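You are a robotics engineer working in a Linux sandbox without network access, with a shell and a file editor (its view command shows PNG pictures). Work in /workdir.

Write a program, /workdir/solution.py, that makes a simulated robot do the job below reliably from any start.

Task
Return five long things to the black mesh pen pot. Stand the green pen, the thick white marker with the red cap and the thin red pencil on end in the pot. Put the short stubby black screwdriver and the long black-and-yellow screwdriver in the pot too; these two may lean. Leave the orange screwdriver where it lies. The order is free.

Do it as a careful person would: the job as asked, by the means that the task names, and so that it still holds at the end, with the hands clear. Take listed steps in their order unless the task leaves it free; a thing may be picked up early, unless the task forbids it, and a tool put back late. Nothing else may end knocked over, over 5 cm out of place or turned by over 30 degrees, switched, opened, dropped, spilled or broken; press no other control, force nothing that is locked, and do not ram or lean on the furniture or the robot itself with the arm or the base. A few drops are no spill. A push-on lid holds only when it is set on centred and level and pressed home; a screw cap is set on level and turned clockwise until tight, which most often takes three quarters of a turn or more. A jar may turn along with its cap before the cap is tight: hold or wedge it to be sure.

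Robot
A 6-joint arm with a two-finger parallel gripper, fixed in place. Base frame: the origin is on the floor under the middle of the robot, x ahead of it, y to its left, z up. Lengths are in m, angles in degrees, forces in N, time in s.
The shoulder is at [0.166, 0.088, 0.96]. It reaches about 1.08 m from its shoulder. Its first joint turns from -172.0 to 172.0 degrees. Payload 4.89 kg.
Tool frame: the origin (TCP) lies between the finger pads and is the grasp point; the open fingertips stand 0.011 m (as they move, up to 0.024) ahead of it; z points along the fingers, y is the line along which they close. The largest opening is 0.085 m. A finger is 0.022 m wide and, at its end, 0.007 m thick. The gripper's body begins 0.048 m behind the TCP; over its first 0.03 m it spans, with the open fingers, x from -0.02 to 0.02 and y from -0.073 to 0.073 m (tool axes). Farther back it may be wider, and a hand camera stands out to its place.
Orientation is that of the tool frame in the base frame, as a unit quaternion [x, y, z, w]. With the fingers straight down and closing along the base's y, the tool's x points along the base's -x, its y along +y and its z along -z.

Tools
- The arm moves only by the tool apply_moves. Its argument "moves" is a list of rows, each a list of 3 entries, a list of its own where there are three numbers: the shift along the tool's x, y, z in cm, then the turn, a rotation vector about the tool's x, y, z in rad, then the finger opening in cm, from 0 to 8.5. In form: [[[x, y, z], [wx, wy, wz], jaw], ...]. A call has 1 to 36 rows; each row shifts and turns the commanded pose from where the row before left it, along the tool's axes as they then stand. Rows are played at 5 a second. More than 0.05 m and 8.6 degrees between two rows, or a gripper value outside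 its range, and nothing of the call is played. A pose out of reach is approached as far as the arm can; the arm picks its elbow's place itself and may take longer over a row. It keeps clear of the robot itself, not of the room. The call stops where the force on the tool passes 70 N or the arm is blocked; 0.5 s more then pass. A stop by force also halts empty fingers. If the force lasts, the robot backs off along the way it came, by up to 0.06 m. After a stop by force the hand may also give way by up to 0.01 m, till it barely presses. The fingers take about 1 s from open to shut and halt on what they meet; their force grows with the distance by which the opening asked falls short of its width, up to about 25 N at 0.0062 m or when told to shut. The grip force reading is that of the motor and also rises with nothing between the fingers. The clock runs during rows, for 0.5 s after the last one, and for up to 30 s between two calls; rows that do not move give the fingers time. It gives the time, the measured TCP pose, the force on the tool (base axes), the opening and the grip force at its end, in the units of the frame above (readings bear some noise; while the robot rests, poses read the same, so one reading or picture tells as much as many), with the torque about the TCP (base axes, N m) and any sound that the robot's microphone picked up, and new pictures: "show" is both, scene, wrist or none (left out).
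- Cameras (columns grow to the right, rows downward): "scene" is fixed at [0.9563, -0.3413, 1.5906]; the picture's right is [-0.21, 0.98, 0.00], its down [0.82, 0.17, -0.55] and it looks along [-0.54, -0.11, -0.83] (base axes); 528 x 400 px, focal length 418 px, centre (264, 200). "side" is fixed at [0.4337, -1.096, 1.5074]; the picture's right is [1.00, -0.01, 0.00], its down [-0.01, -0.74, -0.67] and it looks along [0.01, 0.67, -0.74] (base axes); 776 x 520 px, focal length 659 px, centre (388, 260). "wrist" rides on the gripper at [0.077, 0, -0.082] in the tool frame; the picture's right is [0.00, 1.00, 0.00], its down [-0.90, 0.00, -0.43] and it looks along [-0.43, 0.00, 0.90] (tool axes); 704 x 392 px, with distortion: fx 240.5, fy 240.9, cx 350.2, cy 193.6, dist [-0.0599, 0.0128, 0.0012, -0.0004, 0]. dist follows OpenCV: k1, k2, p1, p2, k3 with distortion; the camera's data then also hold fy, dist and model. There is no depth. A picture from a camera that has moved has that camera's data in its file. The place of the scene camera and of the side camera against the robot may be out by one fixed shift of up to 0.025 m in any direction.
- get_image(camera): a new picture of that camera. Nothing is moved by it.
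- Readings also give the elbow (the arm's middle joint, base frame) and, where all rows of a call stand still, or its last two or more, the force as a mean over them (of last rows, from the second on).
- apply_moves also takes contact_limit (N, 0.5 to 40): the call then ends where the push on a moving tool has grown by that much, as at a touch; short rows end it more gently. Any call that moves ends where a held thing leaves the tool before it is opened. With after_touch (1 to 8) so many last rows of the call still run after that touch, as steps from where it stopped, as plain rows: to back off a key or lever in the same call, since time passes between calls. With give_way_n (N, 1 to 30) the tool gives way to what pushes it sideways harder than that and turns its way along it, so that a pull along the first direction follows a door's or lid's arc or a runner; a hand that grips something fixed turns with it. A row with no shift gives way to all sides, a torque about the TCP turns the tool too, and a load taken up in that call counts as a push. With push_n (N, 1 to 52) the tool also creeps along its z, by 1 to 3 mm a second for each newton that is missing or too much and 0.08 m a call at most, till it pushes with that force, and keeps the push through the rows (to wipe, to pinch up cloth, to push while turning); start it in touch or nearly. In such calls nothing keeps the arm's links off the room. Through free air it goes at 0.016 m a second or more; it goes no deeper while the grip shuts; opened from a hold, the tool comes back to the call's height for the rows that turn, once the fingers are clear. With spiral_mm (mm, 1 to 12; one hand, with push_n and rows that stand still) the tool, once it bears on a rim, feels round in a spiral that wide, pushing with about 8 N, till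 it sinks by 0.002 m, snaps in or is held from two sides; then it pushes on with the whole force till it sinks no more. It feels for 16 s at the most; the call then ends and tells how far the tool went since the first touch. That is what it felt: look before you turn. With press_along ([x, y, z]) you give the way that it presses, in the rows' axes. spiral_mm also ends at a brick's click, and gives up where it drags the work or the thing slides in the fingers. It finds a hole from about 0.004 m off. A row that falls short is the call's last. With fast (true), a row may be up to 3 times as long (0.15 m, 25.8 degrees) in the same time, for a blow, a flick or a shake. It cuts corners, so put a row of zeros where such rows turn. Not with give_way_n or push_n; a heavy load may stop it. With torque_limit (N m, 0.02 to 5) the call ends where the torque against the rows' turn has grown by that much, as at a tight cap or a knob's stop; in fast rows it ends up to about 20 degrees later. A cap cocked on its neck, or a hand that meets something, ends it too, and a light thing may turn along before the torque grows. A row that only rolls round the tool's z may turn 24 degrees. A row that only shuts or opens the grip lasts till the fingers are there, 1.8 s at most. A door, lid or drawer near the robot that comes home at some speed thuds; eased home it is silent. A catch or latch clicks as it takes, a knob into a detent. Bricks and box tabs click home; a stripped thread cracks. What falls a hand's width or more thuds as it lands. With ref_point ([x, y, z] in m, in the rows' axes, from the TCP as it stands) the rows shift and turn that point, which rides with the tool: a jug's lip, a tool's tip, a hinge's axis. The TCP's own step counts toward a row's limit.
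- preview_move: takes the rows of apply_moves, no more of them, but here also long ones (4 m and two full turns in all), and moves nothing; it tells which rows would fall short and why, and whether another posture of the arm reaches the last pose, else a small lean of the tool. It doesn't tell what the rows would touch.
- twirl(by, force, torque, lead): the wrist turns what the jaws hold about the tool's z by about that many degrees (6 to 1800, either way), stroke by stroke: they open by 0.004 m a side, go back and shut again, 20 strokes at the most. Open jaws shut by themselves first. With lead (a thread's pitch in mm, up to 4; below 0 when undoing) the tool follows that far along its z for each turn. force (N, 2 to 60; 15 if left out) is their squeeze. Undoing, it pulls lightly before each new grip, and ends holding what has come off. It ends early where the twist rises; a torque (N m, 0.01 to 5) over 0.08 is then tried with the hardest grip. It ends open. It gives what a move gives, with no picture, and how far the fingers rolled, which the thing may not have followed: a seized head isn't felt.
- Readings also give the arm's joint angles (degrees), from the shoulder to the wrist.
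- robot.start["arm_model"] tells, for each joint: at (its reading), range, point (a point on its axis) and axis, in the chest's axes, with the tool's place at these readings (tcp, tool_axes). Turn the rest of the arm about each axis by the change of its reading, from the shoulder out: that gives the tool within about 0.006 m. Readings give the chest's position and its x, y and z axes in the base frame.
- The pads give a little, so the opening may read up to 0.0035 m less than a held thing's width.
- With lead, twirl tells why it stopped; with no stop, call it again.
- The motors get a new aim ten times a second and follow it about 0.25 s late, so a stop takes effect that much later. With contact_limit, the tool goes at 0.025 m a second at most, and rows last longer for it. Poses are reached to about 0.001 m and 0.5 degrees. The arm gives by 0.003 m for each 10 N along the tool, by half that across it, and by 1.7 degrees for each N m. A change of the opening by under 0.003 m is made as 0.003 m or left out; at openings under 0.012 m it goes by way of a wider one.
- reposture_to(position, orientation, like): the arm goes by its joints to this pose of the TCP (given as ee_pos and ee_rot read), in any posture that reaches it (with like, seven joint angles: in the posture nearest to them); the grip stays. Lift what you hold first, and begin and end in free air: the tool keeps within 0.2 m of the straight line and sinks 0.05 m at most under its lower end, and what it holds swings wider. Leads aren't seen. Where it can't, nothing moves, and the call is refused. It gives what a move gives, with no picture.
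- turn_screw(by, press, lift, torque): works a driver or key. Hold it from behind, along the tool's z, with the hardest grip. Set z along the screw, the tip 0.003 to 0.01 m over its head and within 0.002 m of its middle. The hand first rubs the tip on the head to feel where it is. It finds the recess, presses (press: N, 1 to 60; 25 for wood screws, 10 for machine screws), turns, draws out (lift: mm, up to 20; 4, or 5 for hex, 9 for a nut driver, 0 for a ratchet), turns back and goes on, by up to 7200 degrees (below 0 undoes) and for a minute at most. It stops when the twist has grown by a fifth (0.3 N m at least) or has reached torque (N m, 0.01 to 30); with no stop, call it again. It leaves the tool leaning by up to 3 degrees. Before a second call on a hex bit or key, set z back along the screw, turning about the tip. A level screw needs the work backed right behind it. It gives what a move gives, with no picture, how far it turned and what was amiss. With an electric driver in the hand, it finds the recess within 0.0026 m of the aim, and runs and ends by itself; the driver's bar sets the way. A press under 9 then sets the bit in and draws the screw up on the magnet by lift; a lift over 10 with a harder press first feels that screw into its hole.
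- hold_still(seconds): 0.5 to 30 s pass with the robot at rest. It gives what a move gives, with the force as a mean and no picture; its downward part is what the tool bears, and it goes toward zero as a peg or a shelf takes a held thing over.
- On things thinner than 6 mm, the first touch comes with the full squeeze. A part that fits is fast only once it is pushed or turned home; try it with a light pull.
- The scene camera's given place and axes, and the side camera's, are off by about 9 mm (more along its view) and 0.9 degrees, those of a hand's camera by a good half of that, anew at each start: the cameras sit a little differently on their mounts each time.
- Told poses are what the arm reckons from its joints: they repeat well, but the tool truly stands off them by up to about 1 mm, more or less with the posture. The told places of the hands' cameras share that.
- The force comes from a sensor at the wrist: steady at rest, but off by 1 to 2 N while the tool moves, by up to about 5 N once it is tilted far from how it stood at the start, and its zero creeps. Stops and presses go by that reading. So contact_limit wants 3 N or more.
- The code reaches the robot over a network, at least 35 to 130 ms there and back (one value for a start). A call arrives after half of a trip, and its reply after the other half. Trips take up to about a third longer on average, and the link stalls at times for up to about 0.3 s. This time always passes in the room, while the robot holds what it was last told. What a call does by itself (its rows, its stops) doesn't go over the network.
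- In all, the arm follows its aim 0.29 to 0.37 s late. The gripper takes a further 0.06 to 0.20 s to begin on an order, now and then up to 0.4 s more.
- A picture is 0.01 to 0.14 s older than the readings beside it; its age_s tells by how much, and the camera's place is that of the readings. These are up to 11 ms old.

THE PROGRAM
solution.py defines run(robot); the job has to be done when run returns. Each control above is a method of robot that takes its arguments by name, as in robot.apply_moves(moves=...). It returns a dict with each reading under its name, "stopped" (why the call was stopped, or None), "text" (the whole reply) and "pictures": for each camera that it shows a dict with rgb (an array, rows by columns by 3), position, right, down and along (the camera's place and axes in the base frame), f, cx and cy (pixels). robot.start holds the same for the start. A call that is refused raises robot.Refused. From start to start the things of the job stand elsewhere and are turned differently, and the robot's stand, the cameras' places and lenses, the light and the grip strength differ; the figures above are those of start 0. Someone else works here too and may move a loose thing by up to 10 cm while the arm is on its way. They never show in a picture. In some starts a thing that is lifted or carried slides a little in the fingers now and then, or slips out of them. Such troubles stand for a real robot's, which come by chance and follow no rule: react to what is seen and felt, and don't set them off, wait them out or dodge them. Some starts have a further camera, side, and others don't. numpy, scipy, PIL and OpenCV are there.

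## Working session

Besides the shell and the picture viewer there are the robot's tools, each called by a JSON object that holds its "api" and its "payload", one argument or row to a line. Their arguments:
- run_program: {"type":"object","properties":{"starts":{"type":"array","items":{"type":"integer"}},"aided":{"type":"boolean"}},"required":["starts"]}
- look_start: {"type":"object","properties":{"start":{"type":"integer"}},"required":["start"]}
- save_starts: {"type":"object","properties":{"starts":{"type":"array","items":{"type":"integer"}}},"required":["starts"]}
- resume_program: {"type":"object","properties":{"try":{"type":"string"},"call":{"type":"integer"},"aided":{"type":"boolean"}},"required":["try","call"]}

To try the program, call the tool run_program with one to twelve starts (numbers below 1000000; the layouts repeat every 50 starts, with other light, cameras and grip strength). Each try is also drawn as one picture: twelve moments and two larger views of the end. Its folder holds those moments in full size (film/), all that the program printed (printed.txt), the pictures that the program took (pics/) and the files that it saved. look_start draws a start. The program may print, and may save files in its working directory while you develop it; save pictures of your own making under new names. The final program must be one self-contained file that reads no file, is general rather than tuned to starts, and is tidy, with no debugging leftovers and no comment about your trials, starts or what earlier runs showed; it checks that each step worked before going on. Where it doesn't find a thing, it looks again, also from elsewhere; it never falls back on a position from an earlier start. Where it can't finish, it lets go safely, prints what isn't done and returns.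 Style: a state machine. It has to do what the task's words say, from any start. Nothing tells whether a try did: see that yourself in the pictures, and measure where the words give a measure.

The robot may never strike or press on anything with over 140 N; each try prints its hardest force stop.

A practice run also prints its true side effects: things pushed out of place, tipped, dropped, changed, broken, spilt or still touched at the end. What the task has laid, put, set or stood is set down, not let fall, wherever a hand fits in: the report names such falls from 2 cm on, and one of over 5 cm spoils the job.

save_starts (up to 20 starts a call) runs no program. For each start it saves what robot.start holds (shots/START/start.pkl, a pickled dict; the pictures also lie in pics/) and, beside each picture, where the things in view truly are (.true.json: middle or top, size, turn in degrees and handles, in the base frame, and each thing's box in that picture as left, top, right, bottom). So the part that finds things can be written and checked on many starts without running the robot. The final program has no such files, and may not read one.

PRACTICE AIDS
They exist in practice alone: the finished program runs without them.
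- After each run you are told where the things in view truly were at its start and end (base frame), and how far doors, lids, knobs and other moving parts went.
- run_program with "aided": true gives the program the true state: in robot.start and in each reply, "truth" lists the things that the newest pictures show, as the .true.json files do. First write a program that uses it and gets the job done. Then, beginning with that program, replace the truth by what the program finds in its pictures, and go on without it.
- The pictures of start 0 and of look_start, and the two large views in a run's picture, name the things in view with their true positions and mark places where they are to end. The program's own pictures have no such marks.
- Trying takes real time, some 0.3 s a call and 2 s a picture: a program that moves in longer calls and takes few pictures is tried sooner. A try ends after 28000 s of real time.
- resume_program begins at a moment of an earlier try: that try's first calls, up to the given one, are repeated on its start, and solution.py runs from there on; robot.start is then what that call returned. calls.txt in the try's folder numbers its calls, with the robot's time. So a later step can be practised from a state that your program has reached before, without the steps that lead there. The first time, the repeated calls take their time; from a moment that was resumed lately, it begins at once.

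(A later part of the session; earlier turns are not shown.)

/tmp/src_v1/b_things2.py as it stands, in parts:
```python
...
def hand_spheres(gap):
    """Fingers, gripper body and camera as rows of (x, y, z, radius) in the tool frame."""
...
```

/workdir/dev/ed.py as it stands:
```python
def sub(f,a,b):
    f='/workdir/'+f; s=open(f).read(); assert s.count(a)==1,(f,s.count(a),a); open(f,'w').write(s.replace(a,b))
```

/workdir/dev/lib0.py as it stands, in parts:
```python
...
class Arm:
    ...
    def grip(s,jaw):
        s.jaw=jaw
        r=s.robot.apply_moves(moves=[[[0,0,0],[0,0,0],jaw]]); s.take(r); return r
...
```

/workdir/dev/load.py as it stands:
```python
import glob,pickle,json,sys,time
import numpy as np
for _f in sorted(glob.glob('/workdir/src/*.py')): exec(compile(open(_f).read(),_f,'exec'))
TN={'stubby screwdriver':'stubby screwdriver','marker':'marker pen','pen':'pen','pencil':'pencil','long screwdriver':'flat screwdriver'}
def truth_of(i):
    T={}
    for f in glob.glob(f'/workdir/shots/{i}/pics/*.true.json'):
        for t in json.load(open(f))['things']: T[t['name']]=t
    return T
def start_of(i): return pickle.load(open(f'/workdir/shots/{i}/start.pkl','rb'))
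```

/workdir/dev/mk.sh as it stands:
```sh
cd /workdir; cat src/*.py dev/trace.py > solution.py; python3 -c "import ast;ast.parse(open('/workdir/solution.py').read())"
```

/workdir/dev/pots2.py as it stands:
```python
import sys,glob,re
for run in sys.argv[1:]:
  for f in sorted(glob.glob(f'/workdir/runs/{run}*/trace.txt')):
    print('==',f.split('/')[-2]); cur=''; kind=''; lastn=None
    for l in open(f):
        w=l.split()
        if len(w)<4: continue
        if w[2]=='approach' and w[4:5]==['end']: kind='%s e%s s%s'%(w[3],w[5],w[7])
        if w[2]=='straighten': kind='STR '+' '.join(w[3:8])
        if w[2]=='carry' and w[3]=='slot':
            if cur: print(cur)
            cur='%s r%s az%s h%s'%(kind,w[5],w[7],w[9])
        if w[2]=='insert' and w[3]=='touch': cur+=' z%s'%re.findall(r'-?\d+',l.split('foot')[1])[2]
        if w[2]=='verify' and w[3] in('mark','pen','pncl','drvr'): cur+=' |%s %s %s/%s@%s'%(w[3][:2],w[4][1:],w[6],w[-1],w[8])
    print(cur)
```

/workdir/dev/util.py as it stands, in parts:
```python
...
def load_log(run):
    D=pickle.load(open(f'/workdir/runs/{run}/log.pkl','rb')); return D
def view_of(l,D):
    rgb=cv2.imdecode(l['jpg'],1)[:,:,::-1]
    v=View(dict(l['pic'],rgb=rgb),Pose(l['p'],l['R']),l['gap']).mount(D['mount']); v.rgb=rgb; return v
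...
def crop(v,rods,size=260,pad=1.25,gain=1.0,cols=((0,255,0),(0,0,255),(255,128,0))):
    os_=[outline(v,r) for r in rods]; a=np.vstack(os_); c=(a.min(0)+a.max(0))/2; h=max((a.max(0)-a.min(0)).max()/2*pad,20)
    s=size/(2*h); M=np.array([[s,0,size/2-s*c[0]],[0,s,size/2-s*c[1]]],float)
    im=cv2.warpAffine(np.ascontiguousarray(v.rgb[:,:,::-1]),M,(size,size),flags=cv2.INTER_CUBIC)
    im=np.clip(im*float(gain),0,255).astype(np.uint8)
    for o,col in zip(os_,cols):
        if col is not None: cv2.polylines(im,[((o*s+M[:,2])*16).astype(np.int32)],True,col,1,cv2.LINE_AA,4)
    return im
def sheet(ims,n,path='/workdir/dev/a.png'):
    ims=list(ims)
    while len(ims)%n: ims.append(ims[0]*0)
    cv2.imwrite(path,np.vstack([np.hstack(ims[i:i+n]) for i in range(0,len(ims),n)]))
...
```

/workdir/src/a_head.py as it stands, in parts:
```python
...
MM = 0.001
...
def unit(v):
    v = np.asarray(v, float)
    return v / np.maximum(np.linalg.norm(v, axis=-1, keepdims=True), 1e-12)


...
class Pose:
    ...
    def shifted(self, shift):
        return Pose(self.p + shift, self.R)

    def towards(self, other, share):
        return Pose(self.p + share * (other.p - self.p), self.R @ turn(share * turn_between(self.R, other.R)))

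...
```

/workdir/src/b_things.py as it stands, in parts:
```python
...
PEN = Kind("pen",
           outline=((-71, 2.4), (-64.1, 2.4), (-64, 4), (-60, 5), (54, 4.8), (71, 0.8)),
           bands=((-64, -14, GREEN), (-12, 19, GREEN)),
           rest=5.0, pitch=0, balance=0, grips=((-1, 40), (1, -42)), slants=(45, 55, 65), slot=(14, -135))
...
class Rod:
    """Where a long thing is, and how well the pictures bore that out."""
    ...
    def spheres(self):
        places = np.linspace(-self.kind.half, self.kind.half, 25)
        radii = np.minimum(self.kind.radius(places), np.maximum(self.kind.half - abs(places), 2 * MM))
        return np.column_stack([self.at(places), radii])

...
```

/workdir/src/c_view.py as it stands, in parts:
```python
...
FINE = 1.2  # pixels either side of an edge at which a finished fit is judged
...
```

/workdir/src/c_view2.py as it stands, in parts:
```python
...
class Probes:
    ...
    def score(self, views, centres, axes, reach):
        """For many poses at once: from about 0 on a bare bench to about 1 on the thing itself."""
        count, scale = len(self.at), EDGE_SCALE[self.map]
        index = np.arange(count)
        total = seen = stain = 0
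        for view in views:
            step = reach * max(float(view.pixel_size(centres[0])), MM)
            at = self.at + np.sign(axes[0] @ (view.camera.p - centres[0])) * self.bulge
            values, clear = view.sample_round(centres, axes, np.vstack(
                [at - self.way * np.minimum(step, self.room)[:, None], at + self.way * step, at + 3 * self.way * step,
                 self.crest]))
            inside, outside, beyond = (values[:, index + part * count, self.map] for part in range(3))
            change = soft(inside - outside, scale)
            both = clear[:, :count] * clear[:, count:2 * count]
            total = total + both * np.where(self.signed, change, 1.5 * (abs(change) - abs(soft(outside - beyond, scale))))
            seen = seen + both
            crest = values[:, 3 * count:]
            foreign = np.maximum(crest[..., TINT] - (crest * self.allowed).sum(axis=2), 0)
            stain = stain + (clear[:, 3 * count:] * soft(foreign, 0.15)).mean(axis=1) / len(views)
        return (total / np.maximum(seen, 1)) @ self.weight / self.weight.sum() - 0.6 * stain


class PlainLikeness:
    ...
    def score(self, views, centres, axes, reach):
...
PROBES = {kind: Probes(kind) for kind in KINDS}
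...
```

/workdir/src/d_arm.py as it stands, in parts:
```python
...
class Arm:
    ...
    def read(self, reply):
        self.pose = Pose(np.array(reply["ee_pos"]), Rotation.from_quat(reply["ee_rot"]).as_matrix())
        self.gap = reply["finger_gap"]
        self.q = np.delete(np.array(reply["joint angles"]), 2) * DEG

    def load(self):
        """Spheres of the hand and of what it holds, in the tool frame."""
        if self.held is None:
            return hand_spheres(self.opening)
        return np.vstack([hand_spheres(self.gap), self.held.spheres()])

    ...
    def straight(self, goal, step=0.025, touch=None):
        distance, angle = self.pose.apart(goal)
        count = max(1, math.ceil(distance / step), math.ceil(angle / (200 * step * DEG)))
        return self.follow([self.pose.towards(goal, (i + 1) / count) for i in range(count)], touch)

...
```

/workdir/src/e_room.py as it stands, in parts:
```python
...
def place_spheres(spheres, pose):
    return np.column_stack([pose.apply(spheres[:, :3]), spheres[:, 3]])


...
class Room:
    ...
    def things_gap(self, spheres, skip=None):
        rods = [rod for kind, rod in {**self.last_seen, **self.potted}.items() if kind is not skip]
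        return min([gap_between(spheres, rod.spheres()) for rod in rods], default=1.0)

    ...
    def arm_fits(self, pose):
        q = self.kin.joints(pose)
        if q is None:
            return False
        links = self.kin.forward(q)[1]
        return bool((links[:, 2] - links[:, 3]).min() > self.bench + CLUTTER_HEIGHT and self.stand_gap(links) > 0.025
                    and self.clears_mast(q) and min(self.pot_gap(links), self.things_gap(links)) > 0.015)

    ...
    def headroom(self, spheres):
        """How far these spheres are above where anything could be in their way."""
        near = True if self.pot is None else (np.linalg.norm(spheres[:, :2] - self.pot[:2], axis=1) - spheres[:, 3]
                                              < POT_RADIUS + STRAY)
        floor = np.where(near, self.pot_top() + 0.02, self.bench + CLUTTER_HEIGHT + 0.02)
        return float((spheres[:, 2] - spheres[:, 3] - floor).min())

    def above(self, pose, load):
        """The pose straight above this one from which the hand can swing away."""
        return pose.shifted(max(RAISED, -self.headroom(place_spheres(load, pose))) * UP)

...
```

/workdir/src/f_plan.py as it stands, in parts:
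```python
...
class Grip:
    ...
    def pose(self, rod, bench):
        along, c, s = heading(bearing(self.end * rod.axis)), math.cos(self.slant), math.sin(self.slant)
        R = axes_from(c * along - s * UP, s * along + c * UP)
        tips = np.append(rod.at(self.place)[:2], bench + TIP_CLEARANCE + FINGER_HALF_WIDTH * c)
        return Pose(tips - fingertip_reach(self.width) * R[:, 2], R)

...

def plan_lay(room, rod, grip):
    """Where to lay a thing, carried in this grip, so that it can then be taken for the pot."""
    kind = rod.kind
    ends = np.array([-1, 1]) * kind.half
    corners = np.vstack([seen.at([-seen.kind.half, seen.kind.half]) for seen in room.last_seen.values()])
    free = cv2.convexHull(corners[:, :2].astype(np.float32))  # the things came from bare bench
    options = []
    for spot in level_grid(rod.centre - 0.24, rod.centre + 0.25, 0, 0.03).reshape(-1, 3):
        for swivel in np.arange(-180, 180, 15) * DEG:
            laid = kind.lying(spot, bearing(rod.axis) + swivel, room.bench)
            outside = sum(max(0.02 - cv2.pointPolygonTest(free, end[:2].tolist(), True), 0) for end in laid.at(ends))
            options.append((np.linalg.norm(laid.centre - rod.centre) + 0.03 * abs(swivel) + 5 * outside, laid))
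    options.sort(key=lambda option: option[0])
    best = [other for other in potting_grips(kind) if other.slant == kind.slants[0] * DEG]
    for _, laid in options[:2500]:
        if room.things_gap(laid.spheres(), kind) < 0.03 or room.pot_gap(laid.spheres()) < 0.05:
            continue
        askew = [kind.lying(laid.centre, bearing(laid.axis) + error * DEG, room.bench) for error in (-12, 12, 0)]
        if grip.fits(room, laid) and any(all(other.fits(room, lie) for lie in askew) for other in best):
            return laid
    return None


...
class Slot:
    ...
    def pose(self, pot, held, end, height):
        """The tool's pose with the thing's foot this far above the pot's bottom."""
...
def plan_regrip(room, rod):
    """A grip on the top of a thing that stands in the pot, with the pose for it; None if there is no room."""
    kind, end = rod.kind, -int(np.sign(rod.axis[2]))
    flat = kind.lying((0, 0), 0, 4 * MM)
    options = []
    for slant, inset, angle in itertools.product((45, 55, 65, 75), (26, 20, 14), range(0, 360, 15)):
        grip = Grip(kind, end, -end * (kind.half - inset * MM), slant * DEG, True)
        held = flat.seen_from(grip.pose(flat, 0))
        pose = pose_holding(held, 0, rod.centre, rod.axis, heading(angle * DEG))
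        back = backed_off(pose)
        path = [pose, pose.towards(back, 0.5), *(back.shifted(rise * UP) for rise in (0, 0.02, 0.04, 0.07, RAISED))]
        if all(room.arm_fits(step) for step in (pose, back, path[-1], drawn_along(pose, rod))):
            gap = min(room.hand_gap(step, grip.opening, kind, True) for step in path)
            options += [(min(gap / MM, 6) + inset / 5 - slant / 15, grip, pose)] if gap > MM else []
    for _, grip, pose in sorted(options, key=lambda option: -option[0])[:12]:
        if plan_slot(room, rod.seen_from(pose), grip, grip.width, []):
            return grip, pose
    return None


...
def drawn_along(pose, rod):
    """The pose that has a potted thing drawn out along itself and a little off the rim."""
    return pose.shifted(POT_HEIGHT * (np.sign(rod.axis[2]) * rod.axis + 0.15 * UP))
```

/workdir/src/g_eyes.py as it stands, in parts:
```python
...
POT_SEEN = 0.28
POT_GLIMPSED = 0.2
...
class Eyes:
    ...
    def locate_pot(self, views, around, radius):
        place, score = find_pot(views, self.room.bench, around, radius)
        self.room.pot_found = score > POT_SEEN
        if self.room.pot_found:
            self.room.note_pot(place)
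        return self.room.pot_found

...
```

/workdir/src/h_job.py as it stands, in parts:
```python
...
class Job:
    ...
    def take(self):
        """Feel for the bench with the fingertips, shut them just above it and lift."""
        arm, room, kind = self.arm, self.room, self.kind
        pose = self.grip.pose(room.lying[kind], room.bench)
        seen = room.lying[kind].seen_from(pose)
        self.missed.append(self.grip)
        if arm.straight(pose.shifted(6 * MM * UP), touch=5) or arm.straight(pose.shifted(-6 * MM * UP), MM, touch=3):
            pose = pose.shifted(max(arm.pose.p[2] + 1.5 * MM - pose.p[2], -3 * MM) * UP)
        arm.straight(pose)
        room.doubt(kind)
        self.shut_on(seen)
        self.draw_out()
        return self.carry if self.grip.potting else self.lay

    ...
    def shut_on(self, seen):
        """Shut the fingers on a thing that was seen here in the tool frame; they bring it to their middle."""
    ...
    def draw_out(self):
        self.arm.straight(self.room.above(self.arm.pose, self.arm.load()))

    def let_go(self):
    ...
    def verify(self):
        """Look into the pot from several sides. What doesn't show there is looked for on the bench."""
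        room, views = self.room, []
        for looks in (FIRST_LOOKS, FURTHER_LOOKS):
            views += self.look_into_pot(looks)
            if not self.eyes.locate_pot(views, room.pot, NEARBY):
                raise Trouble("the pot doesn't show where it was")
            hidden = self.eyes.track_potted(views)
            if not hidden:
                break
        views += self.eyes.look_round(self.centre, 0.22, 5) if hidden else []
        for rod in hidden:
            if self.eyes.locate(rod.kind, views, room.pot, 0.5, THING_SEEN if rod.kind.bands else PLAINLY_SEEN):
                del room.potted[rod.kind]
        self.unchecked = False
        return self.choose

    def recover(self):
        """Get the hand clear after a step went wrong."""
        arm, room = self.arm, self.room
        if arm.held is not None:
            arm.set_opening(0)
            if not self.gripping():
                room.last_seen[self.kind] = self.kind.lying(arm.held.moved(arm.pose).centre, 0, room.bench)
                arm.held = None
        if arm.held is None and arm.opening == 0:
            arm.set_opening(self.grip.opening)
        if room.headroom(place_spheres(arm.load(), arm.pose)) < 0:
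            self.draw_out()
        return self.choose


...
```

View /workdir/runs/017_start23/film.png

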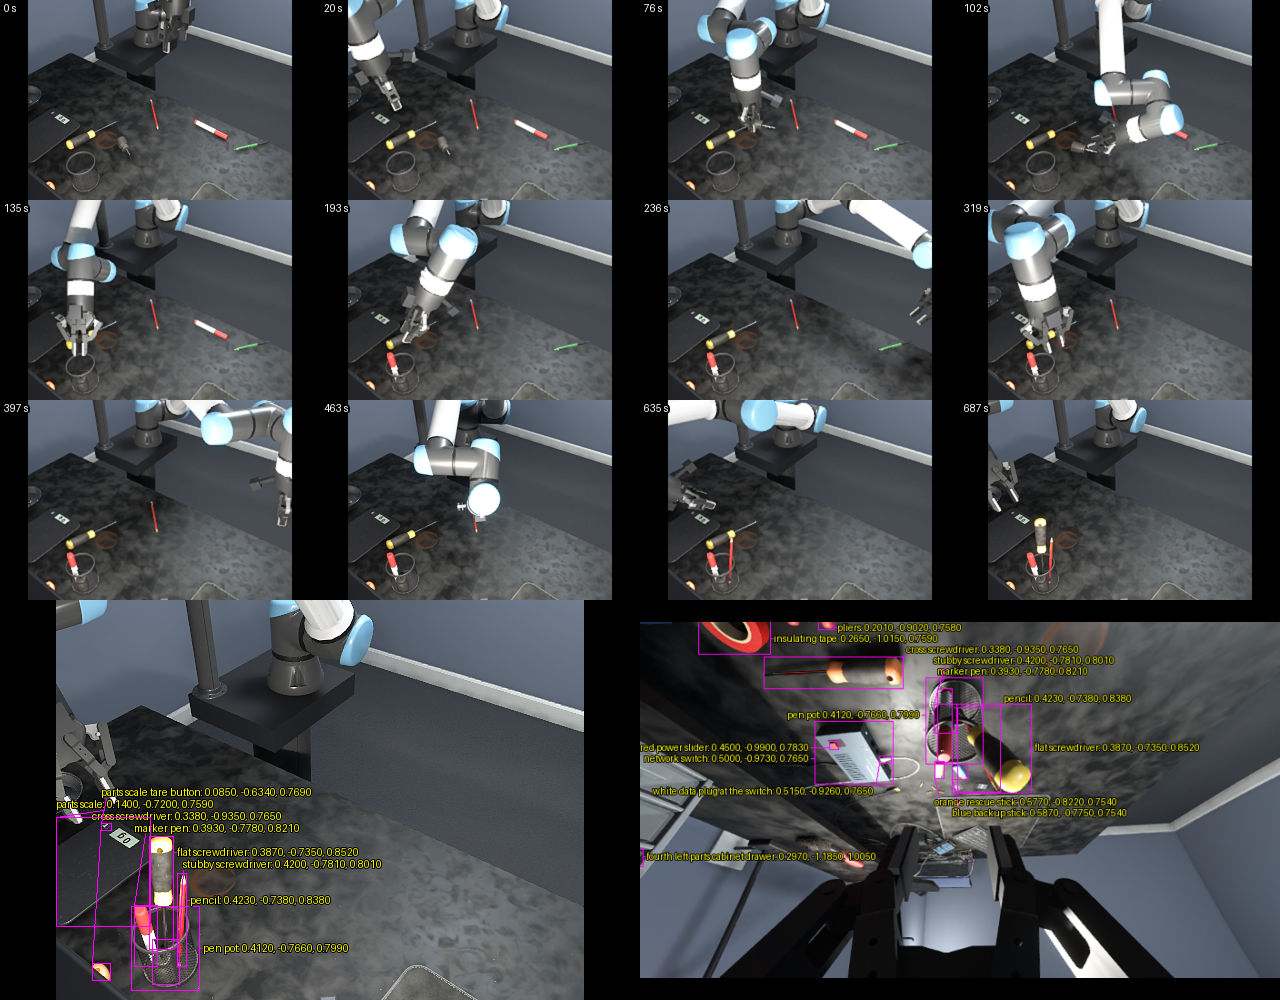

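```bash
cd /workdir && cat dev/t_potted.py; cat > dev/t28.py <<'EOF'
exec(open('/workdir/dev/util.py').read())
D=load_log('017_start28'); L=[l for l in D['log'] if l['state']=='verify' and 162<l['n']<=179]
V=[view_of(l,D) for l in L]; l=D['log'][-1]
pen=Rod(PEN,*l['potted']['pen']); old=Rod(PEN,*L[0]['potted']['pen'])
print(len(V),PROBES[PEN].score(V,pen.centre[None],pen.axis[None],FINE),PROBES[PEN].score(V,old.centre[None],old.axis[None],FINE))
ims=[crop(v,[pen,old],size=380,pad=1.5,gain=1.5,cols=((0,0,255),(255,200,0))) for v in V]
sheet(ims,3)
EOF
python3 dev/t28.py
```

```text
exec(open('/workdir/dev/util.py').read())
import collections
def cases(pats):
    for name,D in all_logs(pats):
        grp=[]
        for l in D['log']+[dict(state='')]:
            if l['state']=='verify': grp.append(l)
            elif grp: yield name,D,grp[:5]; grp=[]
if __name__=='__main__':
    neg=collections.defaultdict(list); pos=collections.defaultdict(list)
    for name,D,g in cases(sys.argv[2:]):
        l=g[1]; vs=[view_of(x,D) for x in g[:int(sys.argv[1])]]; pot,sc=fit_pot(l['pot'],vs)
        for k in (DRIVER,MARKER,PENCIL,PEN):
            t=l['truth'].get(TN[k.name])
            if k.name in l['potted']:
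                r=Rod(k,*l['potted'][k.name]); f=fit_potted(r,vs,pot); e=np.linalg.norm(f.centre-t['centre'])*1000 if t else -1
                pos[k.name].append((round(f.score,2),round(e)))
                if k in(DRIVER,MARKER): vs=[v.without(f) for v in vs]
            else: neg[k.name].append(round(fit_potted(Rod(k,pot+(k.half+POT_FLOOR)*UP+0.015*heading(1.0),-k.grips[0][0]*UP),vs,pot).score,2))
    for k in KINDS[1:]: print(k.name,'pos',sorted(pos[k.name])[:8],'worst err',sorted(pos[k.name],key=lambda x:-x[1])[:4],'neg',sorted(neg[k.name])[-4:])
6 [0.02275918] [0.22899876]
```

View /workdir/dev/a.png

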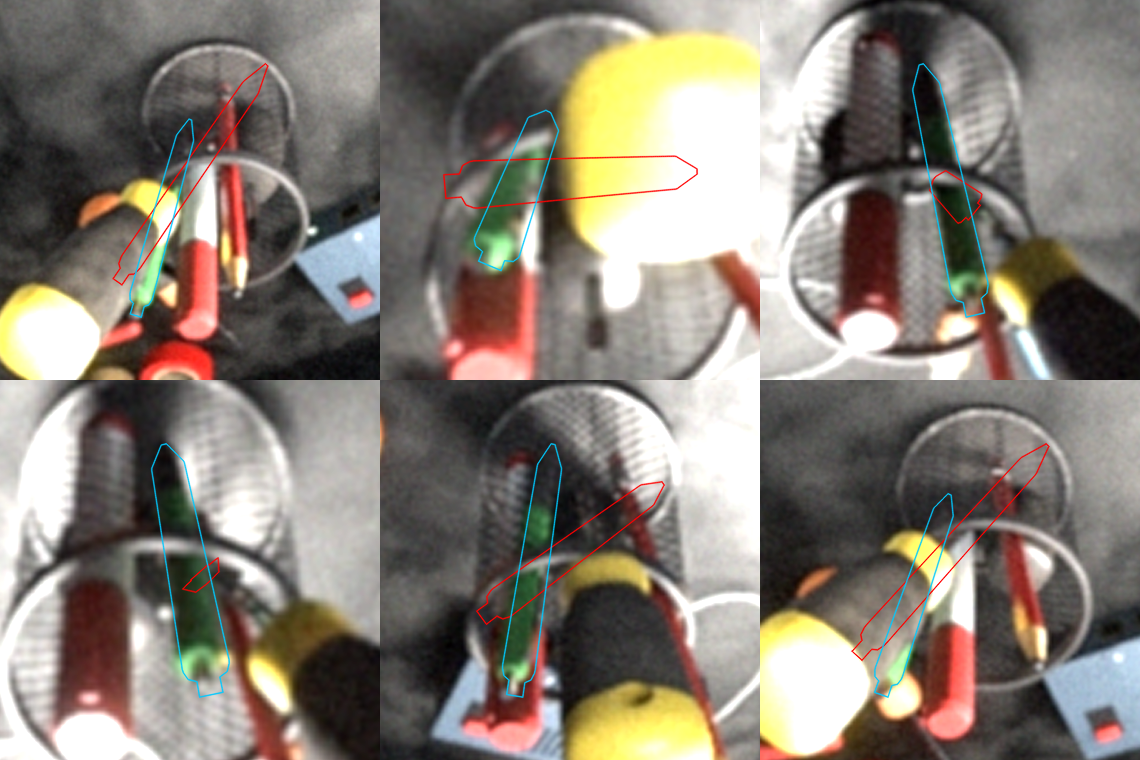

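```bash
cd /workdir && python3 - <<'EOF'
exec(open('dev/ed.py').read())
f='src/c_view2.py'
sub(f,"""            both = clear[:, :count] * clear[:, count:2 * count]
""","""            broadside = np.linalg.norm(np.cross(axes, unit(view.camera.p - centres)), axis=1, keepdims=True)
            both = clear[:, :count] * clear[:, count:2 * count] * np.minimum(2 * broadside, 1) ** 2
""")
f='src/g_eyes.py'
sub(f,"""        self.room.pot_found = score > POT_SEEN
""","""        unmoved = self.room.pot is not None and math.dist(place, self.room.pot) < 0.01
        self.room.pot_found = score > (POT_GLIMPSED if unmoved else POT_SEEN)
""")
f='src/f_plan.py'
sub(f,"""        if all(room.arm_fits(step) for step in (pose, back, path[-1], drawn_along(pose, rod))):
""","""        drawn = drawn_along(pose, rod)
        top = room.above(drawn, np.vstack([hand_spheres(grip.width), held.spheres()]))
        if all(room.arm_fits(step) for step in (pose, back, path[-1], drawn, top)):
""")
sub(f,"""def plan_lay(room, rod, grip):""","""def plan_lift(room, pose, load, kind):
    \"\"\"Where to lift a thing to: up, and in over the bench as far as the way is free.\"\"\"
    inward = (room.pot - pose.p) * [1, 1, 0]
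    for reach in np.linspace(np.clip(np.linalg.norm(inward) - 0.25, 0, 0.15), 0, 4):
        top = room.above(pose.shifted(reach * unit(inward)), load)
        path = [pose.towards(top, share) for share in np.linspace(0.1, 1, 10)]
        if all(room.arm_fits(step) and room.things_gap(place_spheres(load, step), kind) > 5 * MM for step in path):
            break
    return top


def plan_lay(room, rod, grip):""")
f='src/h_job.py'
sub(f,"""        self.shut_on(seen)
        self.draw_out()
""","""        self.shut_on(seen)
        arm.straight(plan_lift(room, arm.pose, arm.load(), kind))
""")
sub(f,"""        if room.headroom(place_spheres(arm.load(), arm.pose)) < 0:
            self.draw_out()
""","""        if room.headroom(place_spheres(arm.load(), arm.pose)) < 0:
            self.draw_out()
""")
sub(f,"""        self.arm.straight(self.room.above(self.arm.pose, self.arm.load()))
""","""        \"\"\"Go straight up, as far as the arm can; a swing rises on by itself.\"\"\"
        with contextlib.suppress(FellShort):
            self.arm.straight(self.room.above(self.arm.pose, self.arm.load()))
""")
EOF
(python3 dev/t_potted.py 3 017_start2 > /tmp/a.txt & python3 dev/t_potted.py 3 017_start3 017_start1 016_start2 > /tmp/b.txt; wait); cat /tmp/a.txt /tmp/b.txt; python3 dev/pots2.py 017_start3; python3 dev/brief.py 017_start32
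```

```text
marker pos [(0.43, 3), (0.5, 3), (0.5, 3), (0.51, 3), (0.52, 2), (0.53, 3), (0.53, 4), (0.55, 1)] worst err [(0.68, 4), (0.66, 4), (0.53, 4), (0.6, 4)] neg [0.19, 0.23, 0.25, 0.26]
pen pos [(0.19, 12), (0.23, 3), (0.28, 3), (0.31, 2), (0.32, 2), (0.35, 2), (0.37, 3), (0.38, 2)] worst err [(0.19, 12), (0.45, 4), (0.37, 3), (0.23, 3)] neg [0.04, 0.04, 0.04, 0.06]
pencil pos [(0.43, 1), (0.45, 3), (0.45, 4), (0.46, 3), (0.52, 2), (0.52, 4), (0.57, 2), (0.59, 1)] worst err [(0.69, 4), (0.45, 4), (0.52, 4), (0.67, 4)] neg [0.19, 0.2, 0.2, 0.23]
long screwdriver pos [(0.24, 4), (0.38, 4), (0.38, 6), (0.41, 6), (0.43, 4), (0.44, 7), (0.48, 6)] worst err [(0.44, 7), (0.48, 6), (0.41, 6), (0.38, 6)] neg [0.11, 0.11, 0.13, 0.14]
marker pos [(0.23, 97), (0.34, 6), (0.36, 3), (0.36, 5), (0.38, 7), (0.39, 1), (0.41, 2), (0.41, 3)] worst err [(0.23, 97), (0.38, 7), (0.34, 6), (0.36, 5)] neg [0.21, 0.22, 0.25, 0.25]
pen pos [(0.19, 4), (0.25, 2), (0.26, 2), (0.26, 2), (0.28, 3), (0.29, 3), (0.29, 6), (0.31, 1)] worst err [(0.29, 6), (0.46, 4), (0.19, 4), (0.6, 3)] neg [0.05, 0.05, 0.05, 0.06]
pencil pos [(0.24, 4), (0.35, 2), (0.38, 3), (0.41, 7), (0.49, 4), (0.52, 4), (0.53, 1), (0.54, 2)] worst err [(0.41, 7), (0.56, 5), (0.6, 4), (0.57, 4)] neg [0.18, 0.18, 0.2, 0.2]
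long screwdriver pos [(0.29, 4), (0.34, 3), (0.38, 5), (0.39, 2), (0.4, 9), (0.42, 7), (0.47, 4), (0.47, 4)] worst err [(0.4, 9), (0.42, 7), (0.38, 5), (0.47, 4)] neg [0.12, 0.13, 0.13, 0.13]
== 017_start30
stub e-1 s35 r18 az18 h20 z2
mark e-1 s45 r22 az-78 h0 z3 |ma .58 0/0@-136
pen e1 s45 r14 az-135 h0 z-1 |ma .53 0/0@-51 |pe .60 8/6@-140
pncl e-1 s45 r16 az118 h0 z2 |ma .41 2/0@-113 |pe .59 8/6@-140 |pn .62 11/9@137
drvr e1 s55 r10 az175 h20 z-0 |ma .39 5/0@62 |pe .53 6/8@-159 |pn .65 12/8@132 |dr .39 15/12@179
== 017_start31
stub e-1 s40 r18 az18 h20 z-1
mark e-1 s45 r22 az-78 h0 z2 |ma .65 1/0@-135
pen e1 s45 r14 az-150 h0 z1 |ma .63 0/0@-133 |pe .52 12/2@-148
pncl e-1 s45 r16 az118 h0 z2 |ma .64 0/0@-68 |pe .53 12/2@-146 |pn .58 10/6@133
drvr e1 s45 r10 az160 h20 z3 |ma .54 1/0@-80 |pe .58 13/2@-147 |pn .50 10/6@130 |dr .36 12/10@166
== 017_start32
stub e-1 s35 r18 az18 h20 z3
mark e-1 s45 r22 az-78 h0 z2 |ma .68 0/0@16
pen e1 s45 r14 az-135 h0 z41
pen e1 s45 r14 az-225 h0 z43
pen e1 s45 r14 az-150 h0 z-0 |pe .56 9/9@-170
mark e-1 s45 r22 az-78 h0 z3 |pe .53 9/9@-172 |ma .66 1/0@26
pncl e1 s45 r16 az118 h0 z-2 |pe .49 8/9@-167 |ma .62 0/0@-81 |pn .50 11/9@136
drvr e1 s45 r10 az160 h20 z3 |pe .54 9/9@-173 |ma .55 1/0@27 |pn .59 20/16@129 |dr .31 13/13@176
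== 017_start33
stub e-1 s35 r18 az18 h20 z7
mark e-1 s45 r22 az-93 h0 z4 |ma .60 0/0@-48
pen e-1 s45 r14 az-150 h0 z2 |ma .47 0/0@95 |pe .39 11/9@-152
pncl e1 s45 r16 az118 h0 z-0 |ma .40 3/0@-141 |pe .36 12/9@-149 |pn .58 13/11@149
drvr e1 s65 r10 az175 h60 z5 |ma .36 24/0@-133 |pe .39 11/10@-153 |pn .41 12/11@154 |dr .24 15/8@-169
STR slant 45 place 54 gap r22 az-78 h60 z-6 |pe .23 18/18@-155 |pn .46 14/14@-180 |dr .24 17/10@-178 |ma .55 22/7@49
== 017_start32  421   816 
  84   177 take     TROUBLE mark 'row 5: the held thing left the tool') gap 0.0 at [ 0.557 -0.472  0.884]
 103   212 take     TROUBLE mark 'row 5: the held thing left the tool') gap 0.0 at [ 0.55  -0.47   0.886]
 123   251 carry    TROUBLE mark 'row 19: the held thing left the tool') gap 0.0 at [ 0.356 -0.734  0.981]
 143   281 lay      TROUBLE mark 'row 1: the held thing left the tool') gap 0.0 at [ 0.37  -0.772  0.901]
 215   423 insert   TROUBLE pen "the pen didn't get to the bottom of the pot") gap 12.0 at [ 0.242 -0.762  0.925]
 223   437 insert   TROUBLE pen "the pen didn't get to the bottom of the pot") gap 12.0 at [ 0.262 -0.76   0.926]
 318   621 carry    TROUBLE pncl 'row 9: the held thing left the tool') gap 0.0 at [ 0.352 -0.729  1.024]
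 337   653 take     TROUBLE pncl 'row 5: the held thing left the tool') gap 0.0 at [ 0.317 -0.599  0.887]
```

```bash
cd /workdir && tail -32 runs/017_start33/trace.txt | cut -c1-130; sed -n '/^ 123 /,/^ 230 /p' runs/017_start32/trace.txt | cut -c1-130 | grep -v "pot_strayed"; cat dev/ends.py
```

```text
 142   280 verify     mark 0.40 lean 3 az -141 err 2 -0 3 yaw -145 true 0
 142   280 verify     pen 0.36 lean 12 az -149 err -0 0 2 yaw 6 true 9
 142   280 verify     pncl 0.58 lean 13 az 149 err -0 -1 3 yaw 0 true 11
 144   287 approach locate drvr 0.59 [ 0.283 -0.677] err -6 -0 -2 yaw 0
 147   292 approach locate drvr 0.58 [ 0.282 -0.677] err -6 -0 -2 yaw 0
 148   293 approach drvr end 1 slant 65 potting 1 -> take
 150   299 take       touch dz -4.3 F [-1.6, 0.5, 1.5]
 153   303 take     slant 65 place -52 gap 33.6
 155   306 carry    locate_pot ok 0.43 err [ 0. -2.]
 155   306 carry    slot r 10 az 175 hand 60 -> insert
 158   314 insert   pot_strayed ok 0.00 err [ 0. -2.]
 160   322 insert     touch foot [-3. 10.  5.] F [2.1, 2.4, -1.9]
 160   322 insert   -> release
 171   341 verify   locate_pot ok 0.42 err [-1. -2.]
 171   341 verify     stub 0.61 lean 0 az -100 err 8 3 -0 yaw 65 true 7
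 171   341 verify     mark 0.36 lean 24 az -133 err -11 2 20 yaw -138 true 0
 171   341 verify     pen 0.39 lean 11 az -153 err -1 -2 2 yaw -11 true 10
 171   341 verify     pncl 0.41 lean 12 az 154 err -1 0 2 yaw 5 true 11
 171   341 verify     drvr 0.24 lean 15 az -169 err -1 2 1 yaw 10 true 8
 177   363 straighten slant 45 place 54 gap 18.0
 179   368 carry    locate_pot ok 0.42 err [-0. -2.]
 179   368 carry    slot r 22 az -78 hand 60 -> insert
 182   378 insert   pot_strayed ok 0.00 err [-0. -2.]
 184   387 insert     touch foot [-17. -14.  -6.] F [1.2, 1.2, -1.1]
 184   387 insert   -> release
 195   406 verify   locate_pot ok 0.45 err [-1. -1.]
 201   416 verify   locate_pot ok 0.47 err [-1. -1.]
 201   416 verify     stub 0.61 lean 0 az -100 err 8 6 -4 yaw 53 true 7
 201   416 verify     pen 0.23 lean 18 az -155 err 2 1 5 yaw -1 true 18
 201   416 verify     pncl 0.46 lean 14 az -180 err 0 -1 2 yaw 1 true 14
 201   416 verify     drvr 0.24 lean 17 az -178 err -3 2 -2 yaw 7 true 10
 201   416 verify     mark 0.55 lean 22 az 49 err -0 -1 -2 yaw -1 true 7
 123   251 carry    TROUBLE mark Trouble('stopped in row 19: the held thing left the tool; the commanded pose is now the measured 
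 131   259 search   locate mark 0.83 [ 0.371 -0.774] err 1 3 -0 yaw 0
 133   263 approach locate mark 0.85 [ 0.371 -0.774] err 2 3 -0 yaw 0
 136   268 approach locate mark 0.87 [ 0.37  -0.773] err 1 2 -0 yaw 0
 137   270 approach mark end 1 slant 90 potting 0 -> take
 139   275 take       touch dz -1.9 F [-0.7, -0.2, 1.9]
 142   280 take     slant 90 place 0 gap 13.2
 143   281 lay      TROUBLE mark Trouble('stopped in row 1: the held thing left the tool; the commanded pose is now the measured o
 151   293 search   locate mark 0.83 [ 0.381 -0.779] err 2 1 -0 yaw 0
 153   298 approach locate mark 0.83 [ 0.381 -0.779] err 1 1 -0 yaw 0
 156   303 approach locate mark 0.86 [ 0.381 -0.779] err 2 1 -0 yaw -0
 157   304 approach mark end 1 slant 90 potting 0 -> take
 159   309 take       touch dz -2.2 F [0.3, -0.2, 1.4]
 162   313 take     slant 90 place 0 gap 16.5
 165   326 lay        touch z 25 F [0.7, -0.4, 1.4]
 171   337 approach locate mark 0.83 [ 0.382 -0.721] err -0 0 -0 yaw 1
 174   343 approach locate mark 0.81 [ 0.382 -0.722] err -0 0 -0 yaw 1
 175   344 approach mark end -1 slant 45 potting 1 -> take
 177   349 take       touch dz -1.9 F [0.1, 1.0, 1.2]
 180   353 take     slant 45 place 44 gap 18.0
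 182   359 carry    locate_pot ok 0.76 err [ 2. -1.]
 182   359 carry    slot r 22 az -78 hand 0 -> insert
 187   371 insert     touch foot [-20.  -7.   2.] F [0.8, 1.1, 1.2]
 187   371 insert   -> release
 198   387 verify   locate_pot ok 0.68 err [ 1. -2.]
 198   387 verify     stub 0.42 lean 2 az -172 err 4 -1 7 yaw -7 true 7
 198   387 verify     mark 0.68 lean 0 az 16 err 3 -0 -3 yaw 137 true 0
 200   394 approach locate pen 0.63 [ 0.777 -0.545] err 3 -1 1 yaw -0
 203   399 approach locate pen 0.76 [ 0.777 -0.545] err 3 -1 1 yaw 0
 204   400 approach pen end 1 slant 45 potting 1 -> take
 206   405 take       touch dz -1.4 F [0.2, -0.2, 2.0]
 209   409 take     slant 45 place -42 gap 12.0
 211   414 carry    locate_pot ok 0.64 err [ 2. -1.]
 211   414 carry    slot r 14 az -135 hand 0 -> insert
 215   423 insert     touch foot [-10.   7.  41.] F [0.5, 2.5, 0.5]
 215   423 insert   TROUBLE pen Trouble("the pen didn't get to the bottom of the pot") gap 12.0 at [ 0.242 -0.762  0.925]
 219   428 carry    locate_pot ok 0.68 err [ 2. -1.]
 219   428 carry    slot r 14 az -225 hand 0 -> insert
 223   437 insert     touch foot [ 8.  9. 43.] F [-0.1, 2.2, 0.0]
 223   437 insert   TROUBLE pen Trouble("the pen didn't get to the bottom of the pot") gap 12.0 at [ 0.262 -0.76   0.926]
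 227   442 carry    locate_pot ok 0.73 err [ 2. -1.]
 227   442 carry    slot r 14 az -150 hand 0 -> insert
exec(open('/workdir/dev/util.py').read())
ims=[]
for run in sys.argv[1:]:
  for f in sorted(glob.glob(f'/workdir/runs/{run}*/log.pkl')):
    D=pickle.load(open(f,'rb')); ls=[l for l in D['log'] if l['state'] in('verify','finish')][-2:]
    for l in ls:
        v=view_of(l,D); c=v.project(l['pot']+0.1*UP); x,y=int(np.clip(c[0]-100,0,504)),int(np.clip(c[1]-125,0,162))
        ims.append(label(np.clip(v.rgb[y:y+230,x:x+200,::-1]*1.3,0,255).astype(np.uint8).copy(),f.split('/')[-2][4:]))
sheet(ims,6)
```

```bash
cd /workdir && python3 - <<'EOF'
exec(open('dev/ed.py').read())
f='src/h_job.py'
sub(f,"""            if not hidden:
                break
""","""            if not hidden and not any(map(self.leans, room.potted)):
                break
""")
EOF
sh dev/mk.sh
```

```text
(no output)
```

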